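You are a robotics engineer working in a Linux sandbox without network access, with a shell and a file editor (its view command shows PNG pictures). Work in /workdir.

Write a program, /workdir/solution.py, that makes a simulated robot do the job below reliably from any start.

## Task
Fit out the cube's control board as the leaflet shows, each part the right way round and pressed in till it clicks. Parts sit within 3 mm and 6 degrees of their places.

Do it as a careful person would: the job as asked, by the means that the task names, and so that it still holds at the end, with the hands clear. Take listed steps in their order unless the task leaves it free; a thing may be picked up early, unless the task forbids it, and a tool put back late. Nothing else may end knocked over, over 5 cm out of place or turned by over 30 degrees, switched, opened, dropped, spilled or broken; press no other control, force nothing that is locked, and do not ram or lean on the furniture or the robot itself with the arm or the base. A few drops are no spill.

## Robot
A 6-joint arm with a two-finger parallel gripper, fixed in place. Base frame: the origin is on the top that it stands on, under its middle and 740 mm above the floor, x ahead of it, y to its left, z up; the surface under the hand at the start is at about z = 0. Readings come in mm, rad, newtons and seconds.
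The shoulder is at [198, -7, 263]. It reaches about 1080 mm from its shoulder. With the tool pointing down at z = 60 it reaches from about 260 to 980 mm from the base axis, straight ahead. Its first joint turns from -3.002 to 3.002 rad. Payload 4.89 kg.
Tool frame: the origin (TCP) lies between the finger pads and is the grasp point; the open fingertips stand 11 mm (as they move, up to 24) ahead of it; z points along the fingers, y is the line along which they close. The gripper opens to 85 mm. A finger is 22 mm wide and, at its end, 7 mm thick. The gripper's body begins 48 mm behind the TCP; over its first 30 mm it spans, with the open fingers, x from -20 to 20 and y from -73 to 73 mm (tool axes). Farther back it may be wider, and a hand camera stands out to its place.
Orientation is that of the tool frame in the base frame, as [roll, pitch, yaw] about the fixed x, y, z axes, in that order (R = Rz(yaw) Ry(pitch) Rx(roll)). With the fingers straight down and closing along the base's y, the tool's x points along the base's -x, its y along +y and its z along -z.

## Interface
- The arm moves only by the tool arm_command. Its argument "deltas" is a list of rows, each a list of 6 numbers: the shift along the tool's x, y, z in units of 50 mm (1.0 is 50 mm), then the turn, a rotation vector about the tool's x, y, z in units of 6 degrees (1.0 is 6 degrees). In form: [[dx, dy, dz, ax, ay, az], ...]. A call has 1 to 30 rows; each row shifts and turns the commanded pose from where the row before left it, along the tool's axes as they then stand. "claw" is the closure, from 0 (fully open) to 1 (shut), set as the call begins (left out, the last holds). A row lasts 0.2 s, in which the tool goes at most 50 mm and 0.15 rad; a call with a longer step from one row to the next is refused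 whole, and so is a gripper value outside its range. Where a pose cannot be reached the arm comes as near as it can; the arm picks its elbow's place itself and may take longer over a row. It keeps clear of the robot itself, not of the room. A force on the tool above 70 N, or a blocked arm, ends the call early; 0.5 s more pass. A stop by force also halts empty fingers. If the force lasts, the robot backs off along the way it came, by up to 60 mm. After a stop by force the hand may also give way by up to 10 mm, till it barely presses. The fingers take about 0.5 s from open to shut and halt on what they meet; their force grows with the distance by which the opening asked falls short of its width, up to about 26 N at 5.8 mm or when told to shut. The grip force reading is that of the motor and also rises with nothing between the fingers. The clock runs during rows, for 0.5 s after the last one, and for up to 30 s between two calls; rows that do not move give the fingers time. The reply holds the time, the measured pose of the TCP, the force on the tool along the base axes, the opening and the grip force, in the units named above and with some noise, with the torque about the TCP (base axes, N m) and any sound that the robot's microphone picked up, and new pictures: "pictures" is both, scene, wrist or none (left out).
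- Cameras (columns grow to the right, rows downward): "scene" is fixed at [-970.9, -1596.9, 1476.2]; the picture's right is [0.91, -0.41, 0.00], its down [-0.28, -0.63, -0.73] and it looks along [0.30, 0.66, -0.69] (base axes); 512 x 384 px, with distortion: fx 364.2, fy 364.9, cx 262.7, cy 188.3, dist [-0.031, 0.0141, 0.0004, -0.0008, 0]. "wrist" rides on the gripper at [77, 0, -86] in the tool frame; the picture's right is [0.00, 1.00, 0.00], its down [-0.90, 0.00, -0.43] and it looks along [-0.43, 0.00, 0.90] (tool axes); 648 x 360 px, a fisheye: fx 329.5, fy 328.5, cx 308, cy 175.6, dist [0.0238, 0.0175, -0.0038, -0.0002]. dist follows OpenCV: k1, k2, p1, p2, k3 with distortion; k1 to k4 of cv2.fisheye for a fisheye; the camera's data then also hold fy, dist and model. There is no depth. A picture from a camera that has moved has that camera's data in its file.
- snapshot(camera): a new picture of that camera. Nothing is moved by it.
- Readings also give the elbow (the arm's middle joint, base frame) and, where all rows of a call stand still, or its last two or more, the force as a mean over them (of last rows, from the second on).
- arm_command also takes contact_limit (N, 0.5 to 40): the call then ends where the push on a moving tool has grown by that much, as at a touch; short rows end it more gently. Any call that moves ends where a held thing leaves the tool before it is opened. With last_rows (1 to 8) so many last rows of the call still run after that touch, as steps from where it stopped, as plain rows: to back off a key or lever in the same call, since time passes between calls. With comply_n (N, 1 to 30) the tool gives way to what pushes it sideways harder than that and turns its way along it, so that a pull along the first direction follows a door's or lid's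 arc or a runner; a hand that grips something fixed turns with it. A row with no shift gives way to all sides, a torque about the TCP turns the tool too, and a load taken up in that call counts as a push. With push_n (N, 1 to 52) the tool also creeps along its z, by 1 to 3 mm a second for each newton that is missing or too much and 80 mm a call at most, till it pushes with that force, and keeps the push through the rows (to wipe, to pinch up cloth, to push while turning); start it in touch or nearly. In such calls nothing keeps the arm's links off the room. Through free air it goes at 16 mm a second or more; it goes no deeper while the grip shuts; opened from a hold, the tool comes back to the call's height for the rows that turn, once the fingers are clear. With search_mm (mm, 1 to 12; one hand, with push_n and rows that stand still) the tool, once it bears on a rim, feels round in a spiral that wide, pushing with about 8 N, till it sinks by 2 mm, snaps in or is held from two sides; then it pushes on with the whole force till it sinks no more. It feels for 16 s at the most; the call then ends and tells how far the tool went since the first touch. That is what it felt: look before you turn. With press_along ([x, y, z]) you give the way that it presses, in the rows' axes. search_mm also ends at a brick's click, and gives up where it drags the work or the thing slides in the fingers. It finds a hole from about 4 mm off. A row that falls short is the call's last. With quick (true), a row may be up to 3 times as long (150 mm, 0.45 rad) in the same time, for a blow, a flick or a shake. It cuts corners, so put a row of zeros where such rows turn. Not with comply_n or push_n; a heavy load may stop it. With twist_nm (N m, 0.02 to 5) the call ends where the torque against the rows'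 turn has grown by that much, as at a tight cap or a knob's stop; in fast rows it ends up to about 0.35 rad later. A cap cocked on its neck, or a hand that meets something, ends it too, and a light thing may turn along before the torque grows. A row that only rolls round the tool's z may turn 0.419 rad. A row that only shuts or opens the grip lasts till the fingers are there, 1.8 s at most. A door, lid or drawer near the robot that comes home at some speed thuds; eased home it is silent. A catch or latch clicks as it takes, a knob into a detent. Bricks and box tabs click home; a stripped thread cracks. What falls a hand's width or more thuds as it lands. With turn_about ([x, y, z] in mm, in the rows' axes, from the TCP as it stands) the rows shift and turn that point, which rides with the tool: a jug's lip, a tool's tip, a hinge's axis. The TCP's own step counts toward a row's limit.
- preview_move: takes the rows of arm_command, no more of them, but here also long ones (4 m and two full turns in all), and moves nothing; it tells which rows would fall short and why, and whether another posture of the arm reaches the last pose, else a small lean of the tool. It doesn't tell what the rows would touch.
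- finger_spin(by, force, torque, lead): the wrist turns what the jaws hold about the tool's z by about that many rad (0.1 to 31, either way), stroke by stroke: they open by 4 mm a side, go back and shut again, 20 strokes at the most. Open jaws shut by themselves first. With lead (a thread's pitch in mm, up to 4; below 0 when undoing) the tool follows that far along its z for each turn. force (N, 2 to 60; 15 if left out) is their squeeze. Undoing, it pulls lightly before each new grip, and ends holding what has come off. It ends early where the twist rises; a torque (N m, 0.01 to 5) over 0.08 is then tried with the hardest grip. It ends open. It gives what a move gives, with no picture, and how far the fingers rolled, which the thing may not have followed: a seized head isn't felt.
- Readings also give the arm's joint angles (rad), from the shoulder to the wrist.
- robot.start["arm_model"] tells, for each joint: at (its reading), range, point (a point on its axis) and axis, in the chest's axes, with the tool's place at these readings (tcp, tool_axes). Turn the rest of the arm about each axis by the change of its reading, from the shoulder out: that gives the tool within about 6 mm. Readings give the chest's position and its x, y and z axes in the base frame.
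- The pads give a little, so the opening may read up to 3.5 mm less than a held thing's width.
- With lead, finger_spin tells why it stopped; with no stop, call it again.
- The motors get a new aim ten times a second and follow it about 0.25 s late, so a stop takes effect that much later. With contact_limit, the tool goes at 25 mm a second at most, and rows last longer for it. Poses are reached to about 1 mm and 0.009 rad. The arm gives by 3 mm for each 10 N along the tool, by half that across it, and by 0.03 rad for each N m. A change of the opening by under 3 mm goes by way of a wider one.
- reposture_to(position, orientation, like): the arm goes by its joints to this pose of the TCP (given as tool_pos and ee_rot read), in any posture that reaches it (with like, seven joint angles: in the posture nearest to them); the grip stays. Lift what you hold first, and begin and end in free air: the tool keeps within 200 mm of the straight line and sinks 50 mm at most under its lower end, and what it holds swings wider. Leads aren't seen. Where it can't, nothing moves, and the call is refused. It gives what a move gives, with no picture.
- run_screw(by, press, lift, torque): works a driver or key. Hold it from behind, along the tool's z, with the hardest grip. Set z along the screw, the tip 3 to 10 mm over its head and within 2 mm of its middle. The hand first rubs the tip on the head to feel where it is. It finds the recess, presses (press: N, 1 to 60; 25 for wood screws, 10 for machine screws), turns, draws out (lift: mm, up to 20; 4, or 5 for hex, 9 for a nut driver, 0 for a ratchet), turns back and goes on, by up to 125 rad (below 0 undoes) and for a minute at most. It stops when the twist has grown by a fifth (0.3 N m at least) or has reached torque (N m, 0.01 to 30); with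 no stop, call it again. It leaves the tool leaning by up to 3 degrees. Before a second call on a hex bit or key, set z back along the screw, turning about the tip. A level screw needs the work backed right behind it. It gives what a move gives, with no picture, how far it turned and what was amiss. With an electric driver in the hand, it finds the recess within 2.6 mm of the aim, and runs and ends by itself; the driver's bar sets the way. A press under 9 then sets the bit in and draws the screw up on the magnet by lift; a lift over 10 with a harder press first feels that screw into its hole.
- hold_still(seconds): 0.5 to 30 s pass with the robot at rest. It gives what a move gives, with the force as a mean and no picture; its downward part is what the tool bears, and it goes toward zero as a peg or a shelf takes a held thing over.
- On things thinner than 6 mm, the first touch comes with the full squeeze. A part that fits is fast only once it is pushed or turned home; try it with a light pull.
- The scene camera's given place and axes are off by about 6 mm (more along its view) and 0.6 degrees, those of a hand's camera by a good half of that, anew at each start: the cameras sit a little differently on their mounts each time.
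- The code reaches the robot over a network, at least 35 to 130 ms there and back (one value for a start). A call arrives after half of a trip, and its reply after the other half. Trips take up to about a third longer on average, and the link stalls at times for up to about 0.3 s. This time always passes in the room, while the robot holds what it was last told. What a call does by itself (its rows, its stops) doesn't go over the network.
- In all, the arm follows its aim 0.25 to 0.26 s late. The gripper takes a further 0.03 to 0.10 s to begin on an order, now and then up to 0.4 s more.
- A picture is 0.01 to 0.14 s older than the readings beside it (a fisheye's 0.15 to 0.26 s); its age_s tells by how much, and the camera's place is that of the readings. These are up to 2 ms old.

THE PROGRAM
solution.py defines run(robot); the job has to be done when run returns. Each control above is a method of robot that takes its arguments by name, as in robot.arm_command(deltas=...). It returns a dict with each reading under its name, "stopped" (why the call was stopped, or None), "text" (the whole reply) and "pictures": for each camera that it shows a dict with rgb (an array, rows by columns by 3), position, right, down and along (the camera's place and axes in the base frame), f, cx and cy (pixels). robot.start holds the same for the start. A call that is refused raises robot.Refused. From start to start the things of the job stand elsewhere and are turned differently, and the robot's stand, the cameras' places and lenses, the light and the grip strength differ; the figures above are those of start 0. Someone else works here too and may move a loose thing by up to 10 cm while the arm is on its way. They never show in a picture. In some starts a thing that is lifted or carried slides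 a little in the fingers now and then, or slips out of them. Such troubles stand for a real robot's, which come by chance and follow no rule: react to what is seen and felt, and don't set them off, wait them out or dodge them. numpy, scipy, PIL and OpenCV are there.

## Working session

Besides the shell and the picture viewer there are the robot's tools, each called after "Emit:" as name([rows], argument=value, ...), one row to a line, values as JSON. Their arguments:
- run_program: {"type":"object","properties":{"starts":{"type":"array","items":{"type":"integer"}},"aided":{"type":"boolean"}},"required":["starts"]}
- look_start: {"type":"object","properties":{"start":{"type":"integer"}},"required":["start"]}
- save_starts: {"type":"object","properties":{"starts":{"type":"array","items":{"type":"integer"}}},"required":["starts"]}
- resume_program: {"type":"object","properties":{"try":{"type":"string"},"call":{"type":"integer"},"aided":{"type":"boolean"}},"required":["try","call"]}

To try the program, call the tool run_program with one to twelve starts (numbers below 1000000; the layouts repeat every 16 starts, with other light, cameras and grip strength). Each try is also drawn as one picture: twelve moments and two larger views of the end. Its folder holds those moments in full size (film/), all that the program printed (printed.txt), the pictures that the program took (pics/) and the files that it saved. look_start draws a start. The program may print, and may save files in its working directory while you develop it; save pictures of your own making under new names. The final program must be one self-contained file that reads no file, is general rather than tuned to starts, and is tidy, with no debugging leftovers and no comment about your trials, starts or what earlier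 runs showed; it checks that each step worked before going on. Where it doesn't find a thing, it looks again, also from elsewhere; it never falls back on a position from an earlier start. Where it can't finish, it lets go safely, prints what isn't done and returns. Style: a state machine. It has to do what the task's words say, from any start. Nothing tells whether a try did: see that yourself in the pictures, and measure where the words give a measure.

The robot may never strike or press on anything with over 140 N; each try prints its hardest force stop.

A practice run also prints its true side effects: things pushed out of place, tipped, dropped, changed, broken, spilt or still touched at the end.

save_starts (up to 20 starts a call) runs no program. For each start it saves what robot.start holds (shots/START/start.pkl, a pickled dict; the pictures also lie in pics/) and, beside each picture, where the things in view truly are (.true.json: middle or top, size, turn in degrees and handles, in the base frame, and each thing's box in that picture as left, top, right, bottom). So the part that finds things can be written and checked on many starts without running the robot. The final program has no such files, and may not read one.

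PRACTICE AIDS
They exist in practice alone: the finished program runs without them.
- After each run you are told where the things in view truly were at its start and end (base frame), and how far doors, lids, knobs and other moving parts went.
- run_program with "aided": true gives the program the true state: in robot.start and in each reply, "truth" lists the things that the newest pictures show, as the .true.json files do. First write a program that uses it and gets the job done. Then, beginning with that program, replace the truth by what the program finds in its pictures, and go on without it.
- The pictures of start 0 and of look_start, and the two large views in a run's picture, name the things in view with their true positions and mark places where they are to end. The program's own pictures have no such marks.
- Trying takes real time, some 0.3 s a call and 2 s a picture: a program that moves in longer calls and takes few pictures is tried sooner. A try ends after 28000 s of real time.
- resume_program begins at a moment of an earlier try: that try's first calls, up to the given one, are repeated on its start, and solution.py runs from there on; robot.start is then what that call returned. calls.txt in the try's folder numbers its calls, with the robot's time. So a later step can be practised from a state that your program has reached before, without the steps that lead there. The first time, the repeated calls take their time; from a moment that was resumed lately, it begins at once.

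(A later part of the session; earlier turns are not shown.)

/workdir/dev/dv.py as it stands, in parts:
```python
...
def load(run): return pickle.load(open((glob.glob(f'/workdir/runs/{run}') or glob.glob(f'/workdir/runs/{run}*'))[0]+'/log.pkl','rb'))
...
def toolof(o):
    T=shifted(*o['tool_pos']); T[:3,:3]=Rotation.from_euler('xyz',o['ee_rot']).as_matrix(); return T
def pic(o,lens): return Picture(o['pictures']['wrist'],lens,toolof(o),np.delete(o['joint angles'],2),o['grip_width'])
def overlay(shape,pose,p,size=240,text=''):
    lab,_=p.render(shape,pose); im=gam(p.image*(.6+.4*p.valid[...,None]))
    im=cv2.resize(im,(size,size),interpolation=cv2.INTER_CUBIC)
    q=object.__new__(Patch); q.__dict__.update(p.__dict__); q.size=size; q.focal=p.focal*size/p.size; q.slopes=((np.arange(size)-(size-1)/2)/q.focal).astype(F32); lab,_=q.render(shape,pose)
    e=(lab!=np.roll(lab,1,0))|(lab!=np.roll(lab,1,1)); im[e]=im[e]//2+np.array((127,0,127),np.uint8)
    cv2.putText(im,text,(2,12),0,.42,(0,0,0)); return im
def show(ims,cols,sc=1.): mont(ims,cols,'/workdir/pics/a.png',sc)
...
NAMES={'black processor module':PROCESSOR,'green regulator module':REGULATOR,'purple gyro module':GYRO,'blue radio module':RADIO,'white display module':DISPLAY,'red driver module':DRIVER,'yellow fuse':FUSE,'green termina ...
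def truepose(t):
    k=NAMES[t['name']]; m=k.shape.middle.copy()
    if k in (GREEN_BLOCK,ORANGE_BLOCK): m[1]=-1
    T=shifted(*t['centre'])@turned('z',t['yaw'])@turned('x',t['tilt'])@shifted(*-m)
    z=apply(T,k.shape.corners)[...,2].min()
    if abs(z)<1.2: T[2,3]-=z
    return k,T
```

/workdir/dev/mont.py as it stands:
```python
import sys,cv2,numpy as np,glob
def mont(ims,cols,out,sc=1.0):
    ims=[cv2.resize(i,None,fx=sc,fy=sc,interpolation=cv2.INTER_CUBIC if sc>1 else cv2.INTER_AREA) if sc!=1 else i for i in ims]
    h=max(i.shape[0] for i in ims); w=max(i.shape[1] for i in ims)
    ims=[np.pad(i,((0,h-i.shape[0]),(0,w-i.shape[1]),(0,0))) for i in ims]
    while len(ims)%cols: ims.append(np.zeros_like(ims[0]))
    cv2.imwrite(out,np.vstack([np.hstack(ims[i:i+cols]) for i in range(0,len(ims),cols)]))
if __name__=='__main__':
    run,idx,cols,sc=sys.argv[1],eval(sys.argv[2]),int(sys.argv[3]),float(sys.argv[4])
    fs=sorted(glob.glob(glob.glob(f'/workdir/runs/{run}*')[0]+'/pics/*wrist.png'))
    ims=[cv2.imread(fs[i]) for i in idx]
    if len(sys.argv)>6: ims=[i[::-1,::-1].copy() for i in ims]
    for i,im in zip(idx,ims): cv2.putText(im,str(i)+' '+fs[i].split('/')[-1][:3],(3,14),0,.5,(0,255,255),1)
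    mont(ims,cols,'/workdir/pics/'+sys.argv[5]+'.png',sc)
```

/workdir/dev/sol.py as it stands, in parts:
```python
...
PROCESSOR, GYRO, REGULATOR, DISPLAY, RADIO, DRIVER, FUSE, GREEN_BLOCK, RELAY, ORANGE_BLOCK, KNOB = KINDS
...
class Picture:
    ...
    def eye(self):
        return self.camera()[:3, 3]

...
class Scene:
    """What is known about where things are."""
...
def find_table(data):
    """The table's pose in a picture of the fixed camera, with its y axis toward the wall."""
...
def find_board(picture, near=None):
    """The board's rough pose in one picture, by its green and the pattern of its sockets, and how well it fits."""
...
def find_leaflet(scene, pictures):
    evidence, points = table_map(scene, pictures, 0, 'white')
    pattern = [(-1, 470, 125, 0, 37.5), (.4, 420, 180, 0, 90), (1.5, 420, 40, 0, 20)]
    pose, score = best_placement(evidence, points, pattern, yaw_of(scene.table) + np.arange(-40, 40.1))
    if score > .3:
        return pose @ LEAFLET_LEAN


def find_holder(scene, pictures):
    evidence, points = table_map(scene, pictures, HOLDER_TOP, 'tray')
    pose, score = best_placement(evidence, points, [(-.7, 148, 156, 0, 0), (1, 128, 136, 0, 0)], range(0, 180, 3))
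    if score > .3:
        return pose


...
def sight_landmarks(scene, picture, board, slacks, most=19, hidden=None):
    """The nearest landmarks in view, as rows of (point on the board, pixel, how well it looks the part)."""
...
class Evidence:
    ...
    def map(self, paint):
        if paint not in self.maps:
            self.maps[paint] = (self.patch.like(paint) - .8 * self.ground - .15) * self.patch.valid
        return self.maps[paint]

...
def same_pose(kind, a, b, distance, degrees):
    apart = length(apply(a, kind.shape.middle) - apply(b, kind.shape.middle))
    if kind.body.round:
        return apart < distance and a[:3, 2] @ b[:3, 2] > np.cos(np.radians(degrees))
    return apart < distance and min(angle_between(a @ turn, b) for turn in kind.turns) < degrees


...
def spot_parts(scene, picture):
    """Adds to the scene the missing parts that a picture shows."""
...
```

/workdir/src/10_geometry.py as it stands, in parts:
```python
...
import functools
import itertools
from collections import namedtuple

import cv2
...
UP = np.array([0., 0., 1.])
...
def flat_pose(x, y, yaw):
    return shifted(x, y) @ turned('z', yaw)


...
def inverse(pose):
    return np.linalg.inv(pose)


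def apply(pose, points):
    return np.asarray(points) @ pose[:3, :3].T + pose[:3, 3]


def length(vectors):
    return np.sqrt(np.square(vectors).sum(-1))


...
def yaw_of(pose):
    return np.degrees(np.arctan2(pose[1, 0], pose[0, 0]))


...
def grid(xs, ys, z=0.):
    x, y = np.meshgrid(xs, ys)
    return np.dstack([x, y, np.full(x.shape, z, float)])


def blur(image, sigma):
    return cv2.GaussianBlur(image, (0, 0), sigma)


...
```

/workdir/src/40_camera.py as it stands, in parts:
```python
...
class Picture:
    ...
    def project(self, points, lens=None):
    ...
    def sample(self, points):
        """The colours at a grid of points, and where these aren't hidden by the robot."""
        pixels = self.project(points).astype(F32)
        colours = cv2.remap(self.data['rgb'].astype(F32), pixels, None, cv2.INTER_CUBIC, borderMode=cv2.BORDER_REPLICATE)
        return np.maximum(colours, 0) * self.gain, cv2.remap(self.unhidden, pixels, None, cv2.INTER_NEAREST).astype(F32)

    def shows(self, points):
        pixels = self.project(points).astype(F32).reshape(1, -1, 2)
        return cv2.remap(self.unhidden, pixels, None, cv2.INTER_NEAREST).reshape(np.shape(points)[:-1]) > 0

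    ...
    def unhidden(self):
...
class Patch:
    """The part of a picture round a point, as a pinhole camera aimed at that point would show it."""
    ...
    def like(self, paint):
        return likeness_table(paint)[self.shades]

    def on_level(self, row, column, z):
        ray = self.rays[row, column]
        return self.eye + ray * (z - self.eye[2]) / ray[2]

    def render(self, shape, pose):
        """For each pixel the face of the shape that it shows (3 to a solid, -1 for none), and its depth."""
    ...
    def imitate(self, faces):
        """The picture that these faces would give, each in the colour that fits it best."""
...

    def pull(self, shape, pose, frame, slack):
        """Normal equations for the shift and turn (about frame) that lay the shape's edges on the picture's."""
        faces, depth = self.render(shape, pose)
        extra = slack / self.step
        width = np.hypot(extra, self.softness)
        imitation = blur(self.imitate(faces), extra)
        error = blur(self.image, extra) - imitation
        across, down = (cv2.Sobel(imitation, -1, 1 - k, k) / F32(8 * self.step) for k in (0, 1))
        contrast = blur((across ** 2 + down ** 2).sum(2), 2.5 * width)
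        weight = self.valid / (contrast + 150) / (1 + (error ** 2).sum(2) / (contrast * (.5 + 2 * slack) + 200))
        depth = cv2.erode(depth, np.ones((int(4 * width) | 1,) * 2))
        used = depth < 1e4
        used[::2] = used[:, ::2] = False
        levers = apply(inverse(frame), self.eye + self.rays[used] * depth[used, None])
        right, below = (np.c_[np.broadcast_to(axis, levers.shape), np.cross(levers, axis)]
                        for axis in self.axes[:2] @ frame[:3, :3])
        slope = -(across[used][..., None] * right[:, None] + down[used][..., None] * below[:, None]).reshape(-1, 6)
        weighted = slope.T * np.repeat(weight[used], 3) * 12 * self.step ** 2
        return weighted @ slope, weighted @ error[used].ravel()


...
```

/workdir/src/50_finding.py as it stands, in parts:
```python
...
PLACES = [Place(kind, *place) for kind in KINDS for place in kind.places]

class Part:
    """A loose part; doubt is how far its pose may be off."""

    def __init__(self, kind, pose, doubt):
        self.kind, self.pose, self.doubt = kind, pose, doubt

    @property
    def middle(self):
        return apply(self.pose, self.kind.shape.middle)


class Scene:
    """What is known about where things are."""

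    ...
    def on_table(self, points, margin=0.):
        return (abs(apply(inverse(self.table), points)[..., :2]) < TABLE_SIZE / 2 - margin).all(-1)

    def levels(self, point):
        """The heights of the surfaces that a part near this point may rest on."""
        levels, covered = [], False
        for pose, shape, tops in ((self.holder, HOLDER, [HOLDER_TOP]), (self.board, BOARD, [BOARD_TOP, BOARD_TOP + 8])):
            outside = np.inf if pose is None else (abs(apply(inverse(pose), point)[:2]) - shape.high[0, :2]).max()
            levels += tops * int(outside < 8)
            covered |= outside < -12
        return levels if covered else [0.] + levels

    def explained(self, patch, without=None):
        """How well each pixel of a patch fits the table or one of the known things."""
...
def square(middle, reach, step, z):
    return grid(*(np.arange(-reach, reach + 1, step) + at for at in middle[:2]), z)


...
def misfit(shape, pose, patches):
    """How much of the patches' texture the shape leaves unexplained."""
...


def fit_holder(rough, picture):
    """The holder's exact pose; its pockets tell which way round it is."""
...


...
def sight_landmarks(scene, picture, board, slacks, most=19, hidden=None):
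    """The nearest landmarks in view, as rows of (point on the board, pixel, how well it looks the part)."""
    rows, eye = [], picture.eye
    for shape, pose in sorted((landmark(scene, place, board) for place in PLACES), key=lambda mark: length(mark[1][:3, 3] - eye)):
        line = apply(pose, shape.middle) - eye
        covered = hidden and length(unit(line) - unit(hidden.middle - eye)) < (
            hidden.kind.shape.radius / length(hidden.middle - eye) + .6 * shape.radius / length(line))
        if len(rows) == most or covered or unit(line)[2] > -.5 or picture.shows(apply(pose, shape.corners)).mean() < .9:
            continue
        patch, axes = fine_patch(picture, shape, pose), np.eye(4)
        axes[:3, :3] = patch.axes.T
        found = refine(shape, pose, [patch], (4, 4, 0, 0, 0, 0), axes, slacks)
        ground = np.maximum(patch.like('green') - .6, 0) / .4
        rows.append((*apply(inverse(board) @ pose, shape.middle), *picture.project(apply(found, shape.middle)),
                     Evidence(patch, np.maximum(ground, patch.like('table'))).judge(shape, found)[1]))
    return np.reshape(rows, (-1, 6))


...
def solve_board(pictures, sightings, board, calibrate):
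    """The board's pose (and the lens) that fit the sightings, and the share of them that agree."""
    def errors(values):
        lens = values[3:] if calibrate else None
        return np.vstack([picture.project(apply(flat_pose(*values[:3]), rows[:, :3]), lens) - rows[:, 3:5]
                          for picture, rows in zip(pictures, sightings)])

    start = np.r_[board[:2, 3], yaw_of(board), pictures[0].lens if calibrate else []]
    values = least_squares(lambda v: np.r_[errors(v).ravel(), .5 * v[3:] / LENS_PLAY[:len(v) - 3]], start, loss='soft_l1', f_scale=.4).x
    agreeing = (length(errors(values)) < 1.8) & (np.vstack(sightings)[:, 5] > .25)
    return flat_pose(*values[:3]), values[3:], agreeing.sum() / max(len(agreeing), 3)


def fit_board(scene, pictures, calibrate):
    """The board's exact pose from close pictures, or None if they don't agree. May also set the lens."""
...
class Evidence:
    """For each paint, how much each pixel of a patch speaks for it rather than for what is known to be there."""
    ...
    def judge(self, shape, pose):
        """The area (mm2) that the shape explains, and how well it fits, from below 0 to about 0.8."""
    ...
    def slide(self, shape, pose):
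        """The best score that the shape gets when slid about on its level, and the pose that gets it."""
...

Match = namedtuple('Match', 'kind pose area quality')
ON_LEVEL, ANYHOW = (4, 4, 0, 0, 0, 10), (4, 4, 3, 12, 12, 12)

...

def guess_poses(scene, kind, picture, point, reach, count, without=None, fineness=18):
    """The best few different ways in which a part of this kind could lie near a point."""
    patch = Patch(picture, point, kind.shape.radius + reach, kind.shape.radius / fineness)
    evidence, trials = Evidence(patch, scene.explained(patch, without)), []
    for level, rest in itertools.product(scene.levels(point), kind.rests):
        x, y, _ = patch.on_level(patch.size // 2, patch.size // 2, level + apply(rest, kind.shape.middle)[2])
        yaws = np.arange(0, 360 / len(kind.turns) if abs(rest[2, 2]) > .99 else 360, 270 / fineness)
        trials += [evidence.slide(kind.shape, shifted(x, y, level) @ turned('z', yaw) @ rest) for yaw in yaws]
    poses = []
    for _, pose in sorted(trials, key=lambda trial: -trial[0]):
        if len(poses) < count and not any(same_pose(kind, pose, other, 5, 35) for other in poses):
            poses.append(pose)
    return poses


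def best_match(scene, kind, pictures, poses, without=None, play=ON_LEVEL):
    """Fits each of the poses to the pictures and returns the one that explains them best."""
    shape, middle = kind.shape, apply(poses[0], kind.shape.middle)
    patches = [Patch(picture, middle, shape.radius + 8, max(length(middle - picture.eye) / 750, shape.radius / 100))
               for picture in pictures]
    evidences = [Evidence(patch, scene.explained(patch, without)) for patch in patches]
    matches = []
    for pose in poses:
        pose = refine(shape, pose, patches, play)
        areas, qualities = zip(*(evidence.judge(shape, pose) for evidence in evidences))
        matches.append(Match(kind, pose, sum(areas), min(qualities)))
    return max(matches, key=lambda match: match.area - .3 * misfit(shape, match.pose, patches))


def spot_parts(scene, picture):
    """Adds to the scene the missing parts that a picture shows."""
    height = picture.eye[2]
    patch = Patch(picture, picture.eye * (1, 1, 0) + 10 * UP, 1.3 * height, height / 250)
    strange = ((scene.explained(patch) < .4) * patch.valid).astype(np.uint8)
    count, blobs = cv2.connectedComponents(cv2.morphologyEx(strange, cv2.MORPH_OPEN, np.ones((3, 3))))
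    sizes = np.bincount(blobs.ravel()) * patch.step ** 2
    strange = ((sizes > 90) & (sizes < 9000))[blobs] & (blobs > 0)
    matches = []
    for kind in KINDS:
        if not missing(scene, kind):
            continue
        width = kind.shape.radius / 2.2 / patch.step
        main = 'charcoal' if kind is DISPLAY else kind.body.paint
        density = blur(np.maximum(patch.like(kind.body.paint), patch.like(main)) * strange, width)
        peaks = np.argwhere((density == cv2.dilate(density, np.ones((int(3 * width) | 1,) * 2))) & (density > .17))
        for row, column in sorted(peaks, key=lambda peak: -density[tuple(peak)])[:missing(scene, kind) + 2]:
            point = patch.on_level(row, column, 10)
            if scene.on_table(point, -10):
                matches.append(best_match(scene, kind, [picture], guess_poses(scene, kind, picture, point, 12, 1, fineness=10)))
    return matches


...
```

```bash
cd /workdir/dev; cat > t_spot.py <<'E'
from dv import *
TR=json.load(open('truth.json'))
SN={'cpu':PROCESSOR,'regulator':REGULATOR,'gyro':GYRO,'radio':RADIO,'display':DISPLAY,'driver':DRIVER,'fuse':FUSE,'green':GREEN_BLOCK,'orange':ORANGE_BLOCK,'relay':RELAY,'knob':KNOB}
NAMES.update(SN)
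def scene_of(s):
    L=load(f'00[78]_start{s}'); lens=np.zeros(10); P=[pic(o,lens) for o in L if 'wrist' in o['pictures']]
    sc=Scene(); fn=f'/tmp/sc{s}.pkl'
    if os.path.exists(fn): sc.table,sc.board,sc.leaflet,sc.holder=pickle.load(open(fn,'rb'))
    else:
        sc.table=find_table(L[0]['pictures']['scene'])
        B=[find_board(p) for p in P]; sc.board=max(B,key=lambda b:b[1])[0]
        sc.leaflet=find_leaflet(sc,P); sc.holder=find_holder(sc,P)
        pickle.dump((sc.table,sc.board,sc.leaflet,sc.holder),open(fn,'wb'))
    return sc,P
if __name__=='__main__':
  for s in map(int,sys.argv[1:]):
    sc,P=scene_of(s); tr=[truepose(t) for t in TR[str(s)] if t['name'] in SN]
    for i,p in enumerate(P):
        t0=time.time(); M=spot_parts(sc,p); good=[];bad=[]
        for m in M:
            mid=apply(m.pose,m.kind.shape.middle)
            ok=[T for k,T in tr if k is m.kind and length(apply(T,k.shape.middle)-mid)<18]
            if ok: good.append(f'{m.kind.name[:3]}{m.quality:.2f}'+('' if same_pose(m.kind,m.pose,ok[0],18,25) else '*'))
            else: bad.append(f'{m.kind.name[:3]}{m.quality:.2f}@{mid[0]:.0f},{mid[1]:.0f}')
        print(s,i,p.eye.round(),round(time.time()-t0,1),' '.join(good),'| BAD',' '.join(bad))
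E
python t_spot.py 0 3
```

```text
0 0 [  91. -528.  403.] 1.7 pro0.60 gyr0.40 dis0.43 rad0.52 dri0.50 dri0.49 dri0.43 fus0.61 fus0.27 gre0.58 gre0.66* gre0.56* rel0.61* ora0.57 kno0.60 kno0.51 | BAD pro0.15@421,-94 pro-0.40@109,-841 reg-0.12@470,-910 dis0.30@222,-202 dis-0.30@109,-846 kno0.30@216,-177 kno0.12@221,-188 kno-0.02@421,-106
0 1 [ 479. -133.  439.] 0.7 gyr0.55* dis0.61 rad0.66 dri0.53 fus0.45 | BAD pro0.15@423,-92 dis0.04@395,-197 kno0.32@419,-108 kno0.37@385,-205 kno0.17@439,-99 kno0.25@425,-78 kno0.27@315,-131
0 2 [ 429. -505.  439.] 1.0 gyr0.32 dis0.54 rad0.60 dri0.45 fus0.48 fus0.50 gre0.62 kno0.53 kno0.54* | BAD pro0.04@425,-100 pro0.09@696,85 reg-0.18@443,-913 reg0.03@694,75 dis-0.22@708,86 rad-0.09@375,-274 kno0.45@232,-201
0 3 [ 381. -849.  441.] 0.6 dri0.33 fus0.37 fus0.37 gre0.65 kno0.62 kno0.76 | BAD dis-0.32@431,-718 dis-0.39@403,-813 kno0.06@278,-240
0 4 [ 117. -872.  440.] 0.8 reg0.35* fus0.51 fus0.34 gre0.53* gre0.51* kno0.54 kno0.76 kno0.05* | BAD pro-0.46@410,-821 reg-0.28@153,-718 dis-0.36@398,-817 dis-0.36@108,-858 gre-0.08@33,-435 kno0.02@33,-429 kno0.01@370,-705
0 5 [ 117. -503.  439.] 1.0 pro0.70 reg0.63* rad0.50 fus0.57 fus0.28 gre0.56* gre0.66* rel0.50* ora0.53 kno0.60 | BAD pro-0.38@109,-846 reg-0.26@78,-764 dis0.37@215,-201 dis-0.37@108,-851 dis-0.04@138,-246 gre0.34@44,-436 gre0.20@39,-438 kno0.41@211,-186 kno0.39@212,-186 kno0.14@317,-130 kno0.11@32,-432
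0 6 [ 212. -134.  440.] 1.0 pro0.66 gyr0.53* reg0.34* dis0.42 rad0.72 dri0.53 dri0.34 rel0.59 ora0.44 | BAD pro0.26@431,-86 dis0.23@227,-200 gre0.27@30,-435 kno0.29@232,-201 kno0.22@411,-88 kno0.32@394,-203 kno0.33@323,-129 kno0.28@139,-242
3 0 [ 267. -494.  432.] 1.0 gyr0.47* dis0.51 rad0.14* dri0.30 fus0.22 fus0.21 gre0.34 gre0.32* | BAD pro0.14@684,-352 reg0.15@167,-24 reg-0.37@328,-372 dis0.02@508,-392 kno0.20@522,-387 kno0.04@667,-350 kno0.14@362,-59 kno0.08@683,-336 kno0.08@513,-131
3 1 [ 617. -411.  439.] 1.3 pro0.64* reg0.58* dis0.60 rad0.49 dri0.48 dri0.44 gre0.54* rel0.33 ora0.37 | BAD pro0.20@686,-354 reg-0.28@329,-371 dis0.41@560,-477 dis0.03@524,-390 gre0.28@565,-282 gre0.19@545,-262 kno0.46@560,-478 kno0.39@511,-388 kno0.17@509,-132 kno0.19@686,-334 kno0.15@701,-348
3 2 [ 246. -375.  441.] 1.2 pro0.60 reg0.35 dis0.53 rad0.26* dri0.46 gre0.52* gre0.57* rel0.67 ora0.44* kno0.57 kno0.56 | BAD pro0.09@810,-653 pro0.08@687,-347 reg-0.00@31,-272 dis-0.24@791,-651 dis0.30@559,-459 kno0.24@760,-638 kno0.30@566,-457 kno0.20@808,-634
3 3 [244. -67. 441.] 1.3 gyr0.48* rad0.63 dri0.48 fus0.42 fus0.42 gre0.67 gre0.42* gre0.16* rel0.55 kno0.43* kno0.49* | BAD pro-0.14@-102,-257 pro-0.37@-92,-352 reg-0.11@317,-409 reg-0.18@181,-28 dis-0.18@-96,-265 dis-0.30@-74,-343 dis0.04@358,-74 kno0.44@362,-71 kno0.19@512,-141 kno0.01@669,-139
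3 4 [611. -60. 442.] 1.3 gyr0.42 reg0.48* dis0.59 rad0.72 dri0.32 dri0.43 dri0.44 fus0.31 fus0.19 gre0.53 ora0.42* | BAD pro0.04@681,-339 reg-0.14@197,-28 gre0.15@552,-267 kno-0.14@669,-340 kno0.03@686,-336 kno0.29@502,-139 kno0.28@670,-138 kno0.15@511,-391
```

```bash
cd /workdir/dev; cat > t_map.py <<'E'
from t_spot import *
ims=[]
for s in (0,3,7,9):
    sc,P=scene_of(s); pts=apply(sc.table,grid(np.arange(-660,660,2.5),np.arange(460,-460,-2.5),0))
    best=np.full(pts.shape[:2],1e9); im=np.zeros(pts.shape,F32)
    for p in P:
        c,v=p.sample(pts); d=np.where(v>0,length(pts-p.eye),1e9); im[d<best]=c[d<best]; best=np.minimum(best,d)
    ims.append(gam(im))
show(ims,2)
E
python t_map.py
```

```text
(no output)
```

View /workdir/pics/a.png

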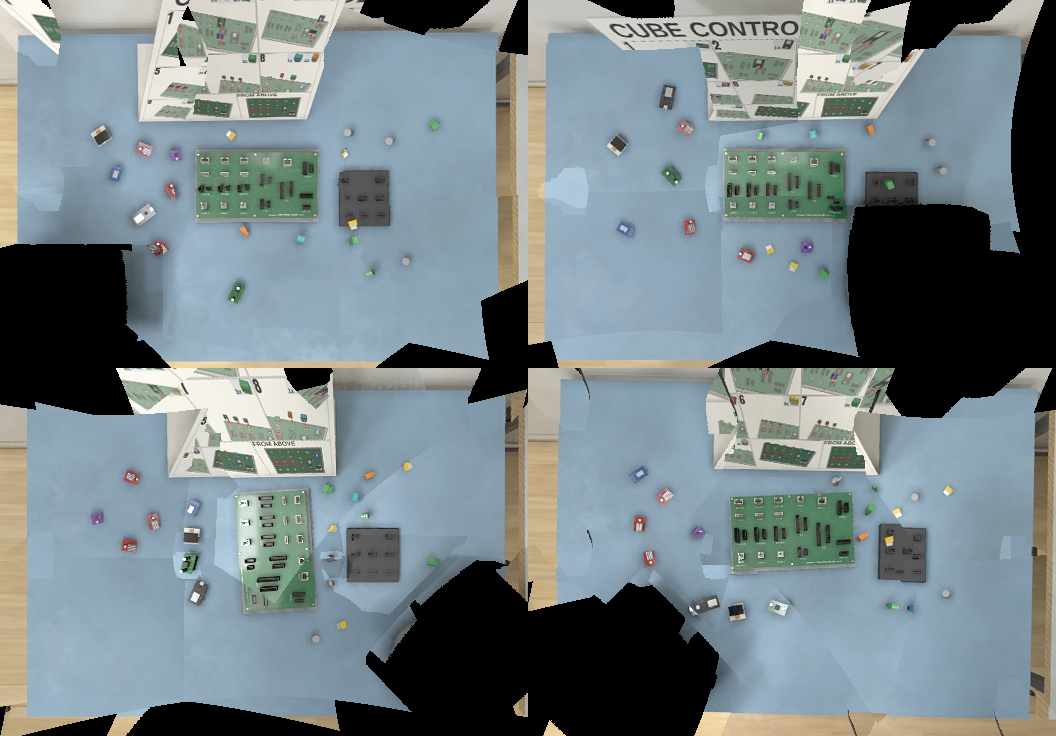

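```bash
cd /workdir; python - <<'E'
import re
p='src/50_finding.py'; s=open(p).read()
s=s.replace('''class Part:
    """A loose part; doubt is how far its pose may be off."""

    def __init__(self, kind, pose, doubt):
        self.kind, self.pose, self.doubt = kind, pose, doubt
''','''@dataclass(eq=False)
class Part:
    """A loose part as it was seen: how far its pose may be off, how well it fitted and what area it explained."""
    kind: Kind
    pose: np.ndarray
    doubt: float = 0.
    quality: float = 1.
    area: float = 0.
''')
s=s.replace('''Match = namedtuple('Match', 'kind pose area quality')
''','')
s=s.replace('''        matches.append(Match(kind, pose, sum(areas), min(qualities)))
    return max(matches, key=lambda match: match.area - .3 * misfit(shape, match.pose, patches))
''','''        matches.append(Part(kind, pose, doubt_from(pictures[-1], middle), min(qualities), np.mean(areas)))
    return max(matches, key=lambda match: match.area - .3 * misfit(shape, match.pose, patches) / len(patches))
''')
s=s.replace('''def guess_poses(''','''def doubt_from(picture, point):
    return (length(point - picture.eye) / 250) ** 2


def guess_poses(''')
s=s[:s.index('def spot_parts')]+'''def recheck_parts(scene, picture):
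    """Forgets the loose parts that a picture shows to be gone, and refits those that it shows better than before."""
    for part in list(scene.loose):
        kind, doubt = part.kind, doubt_from(picture, part.middle)
        if doubt > 4 or scene.in_sight(picture, apply(part.pose, kind.shape.corners[0])).mean() < .8:
            continue
        if doubt < .5 * part.doubt:
            found = best_match(scene, kind, [picture], guess_poses(scene, kind, picture, part.middle, 8, 2, part, 12), part)
            part.pose, part.doubt, part.area, there = found.pose, doubt, found.area, found.quality > .2
        else:
            patch = Patch(picture, part.middle, kind.shape.radius + 6, kind.shape.radius / 25)
            evidence = Evidence(patch, scene.explained(patch, part))
            there = evidence.judge(kind.shape, evidence.slide(kind.shape, part.pose)[1])[1] > -.1
        if not there:
            scene.loose.remove(part)


def spot_parts(scene, picture):
    """Adds the parts that a picture shows where nothing was known to be."""
    height = picture.eye[2]
    patch = Patch(picture, picture.eye * (1, 1, 0) + 10 * UP, 1.5 * height, height / 220)
    strange = ((scene.explained(patch) < .4) * patch.valid).astype(np.uint8)
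    _, blobs = cv2.connectedComponents(cv2.morphologyEx(strange, cv2.MORPH_OPEN, np.ones((3, 3))))
    sizes = np.bincount(blobs.ravel()) * patch.step ** 2
    strange = ((sizes > 90) & (sizes < 9000))[blobs] & (blobs > 0)
    found = []
    for kind in KINDS:
        width = kind.shape.radius / 2.2 / patch.step
        looks = np.maximum(patch.like(kind.body.paint), patch.like('charcoal') * (kind is DISPLAY))
        density = blur(looks * strange, width)
        peaks = np.argwhere((density == cv2.dilate(density, np.ones((int(3 * width) | 1,) * 2))) & (density > .17))
        for row, column in sorted(peaks, key=lambda peak: -density[tuple(peak)])[:2 * len(scene.vacant(kind))]:
            point = patch.on_level(row, column, 10)
            if scene.in_sight(picture, point):
                found.append(best_match(scene, kind, [picture], guess_poses(scene, kind, picture, point, 14, 2, fineness=10)))
    for part in sorted(found, key=lambda part: -part.area):
        rivals = [other for other in scene.loose if min(part.gap(other.middle), other.gap(part.middle)) < 2 + part.doubt]
        if part.quality > .3 and all(other.area < part.area for other in rivals):
            scene.loose = [other for other in scene.loose if other not in rivals] + [part]
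'''
s=s.replace('''        return apply(self.pose, self.kind.shape.middle)
''','''        return apply(self.pose, self.kind.shape.middle)

    def gap(self, point):
        return self.kind.shape.gaps(apply(inverse(self.pose), point))
''')
s=s.replace('''    def levels(self, point):''','''    def in_sight(self, picture, points):
        """Whether a picture shows these points of the table from well above, with no leaflet before them."""
        lines = picture.eye - points
        seen = picture.shows(points) & self.on_table(points, -10) & (lines[..., 2] > .55 * length(lines))
        if self.leaflet is not None:
            eye, ends = apply(inverse(self.leaflet), picture.eye), apply(inverse(self.leaflet), points)
            crossing = eye + (ends - eye) * eye[1] / (eye[1] - ends[..., 1:2])
            seen &= (eye[1] * ends[..., 1] > 0) | (LEAFLET.gaps(crossing) > 12)
        return seen

    def vacant(self, kind):
        return [place for place in PLACES if place.kind is kind and place not in self.filled]

    def missing(self, kind):
        return max(len(self.vacant(kind)) - sum(part.kind is kind for part in self.loose), 0)

    def levels(self, point):''')
open(p,'w').write(s)
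p='src/10_geometry.py'; s=open(p).read()
s=s.replace('''import itertools
from collections import namedtuple
''','''import heapq
import itertools
from collections import Counter, namedtuple
from dataclasses import dataclass
''')
s=s.rstrip('\n')+'''
        self.round = np.array([s.round for s in solids])

    def gaps(self, points):
        """The distance of each point from the shape; below 0 inside it."""
        offsets, half = abs(points[..., None, :] - (self.low + self.high) / 2), (self.high - self.low) / 2
        if self.round.any():
            offsets[..., self.round, 0], offsets[..., self.round, 1] = length(offsets[..., self.round, :2]), 0
        return (length(np.maximum(offsets - half, 0)) + np.minimum((offsets - half).max(-1), 0)).min(-1)
'''
open(p,'w').write(s)
E
cd dev; cat > t_spot2.py <<'E'
from t_spot import *
for s in map(int,sys.argv[1:]):
    sc,P=scene_of(s); tr=[truepose(t) for t in TR[str(s)] if t['name'] in SN]; t0=time.time()
    near=sorted(P,key=lambda p:length(p.eye[:2]-sc.board[:2,3]))[:4]
    near=[p for p in near if find_board(p,sc.board)[1]>.4]
    b=fit_board(sc,near,True); t1=time.time()
    tb=[flat_pose(*t['centre'][:2],t['yaw']) for t in TR[str(s)] if t['name']=='board'][0]
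    if b is not None: sc.board=b
    hp=max(P,key=lambda p:p.shows(apply(sc.holder,HOLDER.corners)).mean()-length(p.eye-sc.holder[:3,3])/2000)
    sc.holder=fit_holder(find_holder(sc,P),hp); sc.leaflet=find_leaflet(sc,P)
    for p in P: recheck_parts(sc,p); spot_parts(sc,p)
    er=[];odd=[]
    for m in sc.loose:
        ok=[T for k,T in tr if k is m.kind and length(apply(T,k.shape.middle)-m.middle)<18]
        if ok: er.append(length(apply(ok[0],m.kind.shape.middle)-m.middle))
        else: odd.append(f'{m.kind.name[:3]}{m.quality:.2f}@{m.middle[0]:.0f},{m.middle[1]:.0f}')
    print(s,b is not None,(sc.board-tb)[:2,3],P[0].lens[:6],'hold',round(yaw_of(inverse(sc.table)@sc.holder)),'n',len(sc.loose),'err',np.percentile(er,[50,100]),'miss',[k.name for k in KINDS if sc.missing(k)],odd,round(t1-t0),round(time.time()-t1),flush=True)
    pickle.dump((sc.table,sc.board,sc.leaflet,sc.holder,[(KINDS.index(m.kind),m.pose) for m in sc.loose]),open(f'found{s}.pkl','wb'))
E
(python t_spot2.py 0 1 2 3 4 5 6 7 >a.txt 2>&1 &  sleep 1; python t_spot2.py 8 9 10 11 12 13 14 15 > b.txt 2>&1; wait); cat a.txt b.txt
```

```text
0 False [-3.7  -2.18] [0. 0. 0. 0. 0. 0.] hold 0 n 19 err [5.06 9.02] miss [] [] 2 7
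1 False [3.47 4.43] [0. 0. 0. 0. 0. 0.] hold 89 n 19 err [ 5.07 12.84] miss [] [] 1 11
2 False [-4.3   3.02] [0. 0. 0. 0. 0. 0.] hold 0 n 19 err [ 4.42 13.59] miss [] ['kno0.53@579,-416', 'kno0.54@584,-59'] 2 9
3 False [-2.21  2.75] [ 1.64  1.14 -2.05  0.17 -0.24 -0.38] hold 0 n 17 err [0.84 5.72] miss ['fuse', 'knob'] [] 2 8
4 False [ 0.5  -8.39] [0. 0. 0. 0. 0. 0.] hold -5 n 19 err [3.83 6.53] miss [] ['kno0.55@752,547', 'kno0.58@719,449'] 1 11
5 False [5.4  0.72] [0. 0. 0. 0. 0. 0.] hold -1 n 19 err [4.36 6.39] miss [] ['kno0.47@773,-260', 'kno0.46@874,-354'] 1 10
6 False [-0.9   3.69] [-0.49  2.97  3.62  0.37 -0.21  0.15] hold -180 n 19 err [2.51 3.33] miss [] ['kno0.59@425,-431'] 2 7
7 False [ 2.25 -1.25] [ 0.37  1.49 -2.16 -0.29  0.01 -0.16] hold 0 n 19 err [0.6  2.56] miss [] ['kno0.46@363,-1'] 2 8
8 True [-0.5   0.05] [2.96 2.72 1.13 0.01 0.74 0.28] hold -2 n 19 err [ 0.62 13.05] miss [] ['kno0.67@68,-570', 'kno0.60@101,-374'] 2 8
9 False [6.23 2.26] [0. 0. 0. 0. 0. 0.] hold -1 n 19 err [5.96 8.94] miss [] ['rel0.60@564,-384', 'kno0.55@777,-197', 'kno0.49@661,-423', 'kno0.43@648,-26'] 2 10
10 False [-1.08 -0.65] [0. 0. 0. 0. 0. 0.] hold -1 n 19 err [2.77 8.79] miss [] ['kno0.59@505,-677'] 2 7
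11 True [0.47 0.05] [ 1.48  1.02  1.05 -0.05 -0.05 -0.7 ] hold -1 n 19 err [1.35 7.62] miss [] ['kno0.34@878,-149'] 2 8
12 True [-0.41 -0.82] [-0.36  3.17 -3.05  0.23  0.08 -0.21] hold 0 n 19 err [ 1.37 11.88] miss [] ['kno0.60@717,-121', 'kno0.57@908,-257', 'kno0.57@809,-216'] 2 8
13 False [ 2.3 -1.4] [ 2.17  1.29  0.82  1.21 -0.13 -0.38] hold 1 n 19 err [0.85 4.58] miss [] [] 2 8
14 False [-2.1 -1.2] [ 0.04 -0.79 -4.52 -0.05  0.15 -0.54] hold 0 n 19 err [4.37 6.76] miss [] ['kno0.47@418,-720'] 2 8
15 False [1.52 2.  ] [0. 0. 0. 0. 0. 0.] hold 11 n 20 err [ 4.92 13.39] miss [] ['kno0.63@27,-622'] 2 7
```

```bash
cd /workdir/dev; cat > t_cal.py <<'E'
from t_spot import *
sc,_=scene_of(0)
L=load('012_start0'); rng=np.random.default_rng(0)
idx=[i for i in range(54,93) if 'wrist' in L[i]['pictures']]
print([(i,int(pic(L[i],np.zeros(10)).eye[2]),int(yaw_of(toolof(L[i])))) for i in idx])
for k in range(6):
    lens=np.zeros(10); ii=rng.choice(idx,4,replace=False); P=[pic(L[i],lens) for i in ii]; sc.board=flat_pose(306,-455,-91); t0=time.time()
    b=fit_board(sc,P,True)
    print(ii,None if b is None else np.r_[b[:2,3],yaw_of(b)],lens,P[0].project(apply(P[0].tool,(0,0,25))),round(time.time()-t0,1))
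L=load('004_start0'); P=[pic(L[i],LENS0) for i in (20,21,22)]
H=[fit_holder(flat_pose(268,-743,3),p) for p in P]; print([np.r_[h[:2,3],yaw_of(h)] for h in H])
show([overlay(HOLDER,h,Patch(p,apply(h,HOLDER.middle),95,.4),440) for p,h in zip(P,H)],3)
E
python t_cal.py
```

```text
[(54, 195, 0), (55, 152, 0), (57, 153, -89), (59, 153, 90), (60, 194, 0), (61, 152, 0), (63, 153, -90), (65, 152, 90), (66, 194, 0), (67, 152, 0), (69, 153, -90), (71, 153, 90), (72, 194, 0), (73, 153, 0), (75, 153, -90), (77, 152, 90), (78, 195, 0), (79, 154, 0), (81, 153, -90), (83, 153, 90), (84, 194, 0), (85, 153, 0), (86, 153, 90), (87, 194, 0), (88, 152, 0), (90, 153, -90), (92, 151, 90)]
[65 73 84 77] None [ 0.32  0.06  1.63 -0.27  0.27  0.66  0.1  -0.28  0.41  0.07] [306.38 228.69] 4.4
[54 85 60 79] None [ 0.28 -0.22  1.68 -0.52  0.19  0.47  0.03 -0.18  0.13 -0.  ] [306.77 228.3 ] 3.9
[81 87 75 78] None [0. 0. 0. 0. 0. 0. 0. 0. 0. 0.] [308.   228.66] 2.6
[54 83 78 69] None [ 0.44 -0.41  1.93 -0.45  0.31  0.45 -0.07 -0.04 -0.29 -0.  ] [306.08 228.65] 4.2
[88 60 86 81] None [0. 0. 0. 0. 0. 0. 0. 0. 0. 0.] [308.   228.66] 2.0
[65 72 92 57] None [ 0.66 -0.56  1.59 -0.45  0.17  0.55  0.17 -0.12 -0.55  0.05] [305.99 228.64] 4.1
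[array([ 264.27, -747.04,  -90.1 ]), array([ 265.45, -746.08,  -89.95]), array([ 266.36, -747.32,  -89.8 ])]
```

View /workdir/pics/a.png

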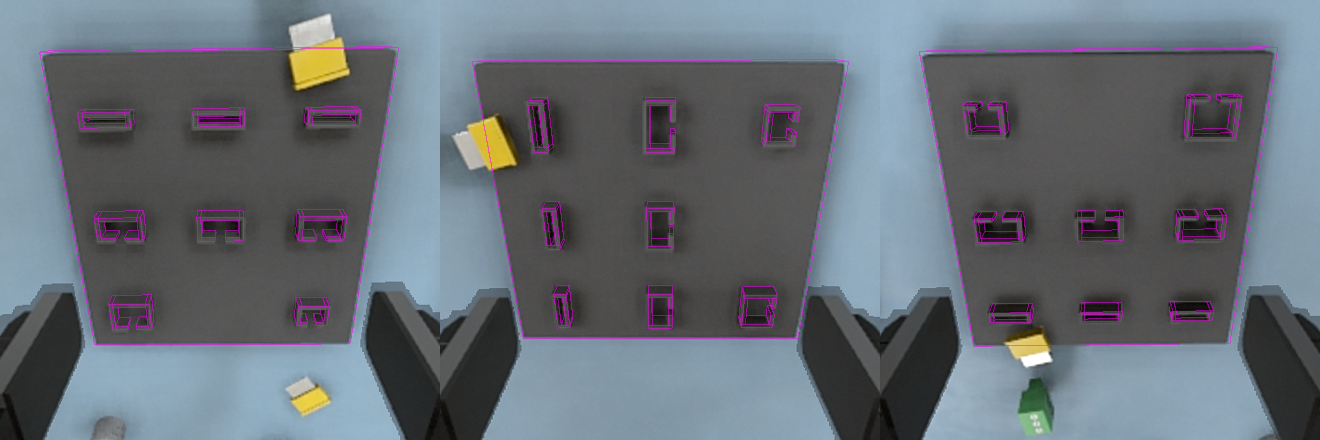

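```bash
cd /workdir/dev; cat > t_cal2.py <<'E'
from t_spot import *
sc,_=scene_of(0)
L=load('012_start0'); B=flat_pose(303.35,-449.98,-90.36); ims=[]
for i in (54,57,65,73,77,81,87,88,92):
    p=pic(L[i],LENS0); r,score=find_board(p,flat_pose(306,-455,-91))
    rows=sight_landmarks(sc,p,B,(.5,.2,.15)); e=length(p.project(apply(B,rows[:,:3]))-rows[:,3:5])
    print(i,(r-B)[:2,3],round(yaw_of(r),1),round(score,2),' '.join(f'{a:.1f}/{q:.2f}' for a,q in zip(e,rows[:,5])))
    if i in(54,73,81,92): ims.append(gam(p.data['rgb']*(.6+.4*p.unhidden[...,None])))
show(ims,2,.8)
E
python t_cal2.py
```

```text
54 [ 0.65 -1.02] -90.0 0.59 0.6/0.33 0.2/0.43 0.2/0.32 0.4/0.37 0.4/0.30 0.5/0.32 0.4/0.24 0.4/0.51 0.5/0.29 0.3/0.51 0.2/0.57 0.5/0.38
57 [0.65 1.98] -90.0 0.4 0.3/0.27 0.3/0.32 0.5/0.57 0.2/0.23 0.0/0.24 0.4/0.11 0.8/0.60 0.1/0.19 0.2/0.55 0.2/0.10
65 [ 0.65 -2.52] -90.0 0.46 0.2/0.30 0.5/0.26 0.9/0.51 0.9/0.26 0.8/0.12 0.3/0.21 0.8/0.60 0.5/0.52
73 [-0.85 -1.02] -90.0 0.55 0.4/0.26 0.2/0.23 0.3/0.21 0.7/0.58 0.4/0.49 0.5/0.53 0.6/0.52 0.4/0.22 0.7/-0.02 0.1/0.33 0.3/0.43 0.6/0.53 0.5/0.44
77 [ 0.65 -1.02] -90.0 0.44 0.9/0.35 0.4/0.54 0.6/0.28 0.4/0.30 0.4/0.51 0.2/0.18 0.5/0.25 0.4/0.22 0.6/0.27 0.5/0.22
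81 [-0.85  1.98] -90.0 0.46 0.9/0.52 0.4/0.65 0.3/0.21 0.0/0.62 0.6/0.63 0.3/0.13 0.2/0.20 0.3/0.12
87 [0.65 1.98] -91.0 0.47 0.7/0.35 0.3/0.37 0.2/0.24 0.2/0.62 0.3/0.26 0.4/0.20 0.4/0.55 0.2/0.19
88 [-2.35  3.48] -90.0 0.46 1.1/0.50 0.5/0.11 0.7/0.02 0.9/0.48 0.7/0.54 0.8/0.00 0.6/0.01
92 [-0.85 -1.02] -90.0 0.3 0.2/0.36 0.6/0.47 0.3/0.62 0.3/0.50
```

View /workdir/pics/a.png

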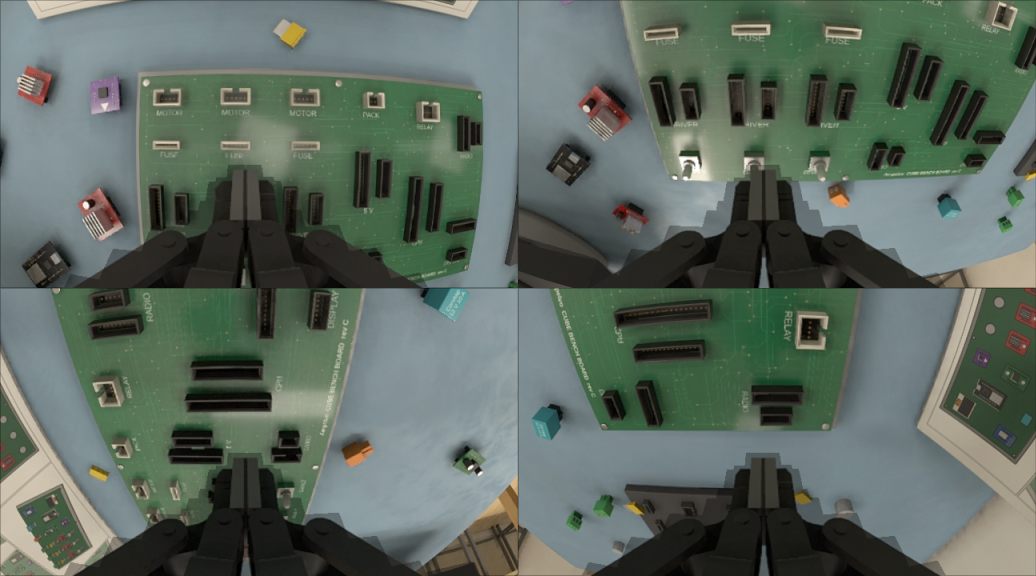

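```bash
cd /workdir; python - <<'E'
p='src/50_finding.py'; s=open(p).read()
s=s.replace('''        ground = np.maximum(patch.like('green') - .6, 0) / .4
        rows.append((*apply(inverse(board) @ pose, shape.middle), *picture.project(apply(found, shape.middle)),
                     Evidence(patch, np.maximum(ground, patch.like('table'))).judge(shape, found)[1]))
''','''        rows.append((*apply(inverse(board) @ pose, shape.middle), *picture.project(apply(found, shape.middle)),
                     patch.clarity(shape, found)))
''').replace('[:, 5] > .25)','[:, 5] > .4)').replace('how well it looks the part','how clearly it shows')
open(p,'w').write(s)
p='src/40_camera.py'; s=open(p).read()
s=s.replace('''    def pull(self,''','''    def clarity(self, shape, pose):
        """The share of the contrast in and round the shape that it explains."""
        faces = self.render(shape, pose)[0]
        near = cv2.dilate((faces >= 0).astype(F32), np.ones((int(4 / self.step) | 1,) * 2)) * self.valid > 0
        if not near.any():
            return 0.
        contrast = self.image[near].var(0).sum()
        return (contrast - np.square(self.image - self.imitate(faces))[near].mean(0).sum()) / (contrast + 150)

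    def pull(self,''')
open(p,'w').write(s)
E
cd dev; sed -i 's/^    if i in(54.*/    rows=sight_landmarks(sc,p,shifted(9,-12)@B,(1,.5,.2,.15)); print("      moved",rows[:,5])/; /^show/d' t_cal2.py; python t_cal2.py | head -8; python t_cal.py | sed -n 2,7p
```

```text
54 [ 0.65 -1.02] -90.0 0.59 0.6/0.89 0.2/0.91 0.2/0.83 0.4/0.89 0.4/0.90 0.5/0.93 0.4/0.90 0.4/0.84 0.5/0.87 0.3/0.82 0.2/0.84 0.5/0.86
      moved [ 0.63  0.53 -0.06  0.6   0.52  0.55  0.67  0.47  0.3   0.67  0.82  0.79]
57 [0.65 1.98] -90.0 0.4 0.3/0.92 0.3/0.86 0.5/0.94 0.2/0.87 0.0/0.88 0.4/0.88 0.8/0.89 0.1/0.85 0.2/0.87 0.2/0.89
      moved [0.7  0.3  0.67 0.69 0.51 0.4  0.77 0.64 0.49 0.64]
65 [ 0.65 -2.52] -90.0 0.46 0.2/0.90 0.5/0.89 0.9/0.82 0.9/0.78 0.8/0.73 0.3/0.83 0.8/0.86 0.5/0.82
      moved [0.37 0.47 0.54 0.13 0.51 0.69 0.51 0.42 0.52 0.63]
73 [-0.85 -1.02] -90.0 0.55 0.4/0.86 0.2/0.85 0.3/0.85 0.7/0.86 0.4/0.81 0.5/0.89 0.6/0.81 0.4/0.81 0.7/0.94 0.1/0.82 0.3/0.86 0.6/0.81 0.5/0.88
      moved [0.37 0.46 0.3  0.72 0.76 0.73 0.62 0.71 0.59 0.72 0.56]
[65 73 84 77] [ 303.38 -449.82  -90.41] [ 0.32  0.06  1.63 -0.27  0.27  0.66  0.1  -0.28  0.41  0.07] [306.38 228.69] 5.3
[54 85 60 79] [ 303.28 -449.79  -90.32] [ 0.28 -0.22  1.68 -0.52  0.19  0.47  0.03 -0.18  0.13 -0.  ] [306.77 228.3 ] 4.8
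[81 87 75 78] [ 303.44 -449.72  -90.34] [-0.16 -0.03  1.32 -0.29  0.57  0.6   0.06  0.08 -0.16 -0.06] [306.92 228.15] 4.9
[54 83 78 69] [ 303.29 -450.08  -90.32] [ 0.44 -0.41  1.93 -0.45  0.31  0.45 -0.07 -0.04 -0.29 -0.  ] [306.08 228.65] 5.0
[88 60 86 81] [ 303.78 -449.3   -90.59] [ 0.33 -2.04  1.08 -1.19  0.18  0.85  0.15 -0.1  -0.26  0.  ] [307.   229.86] 3.6
[65 72 92 57] [ 303.39 -449.93  -90.37] [ 0.66 -0.56  1.59 -0.45  0.17  0.55  0.17 -0.12 -0.55  0.05] [305.99 228.64] 5.0
```

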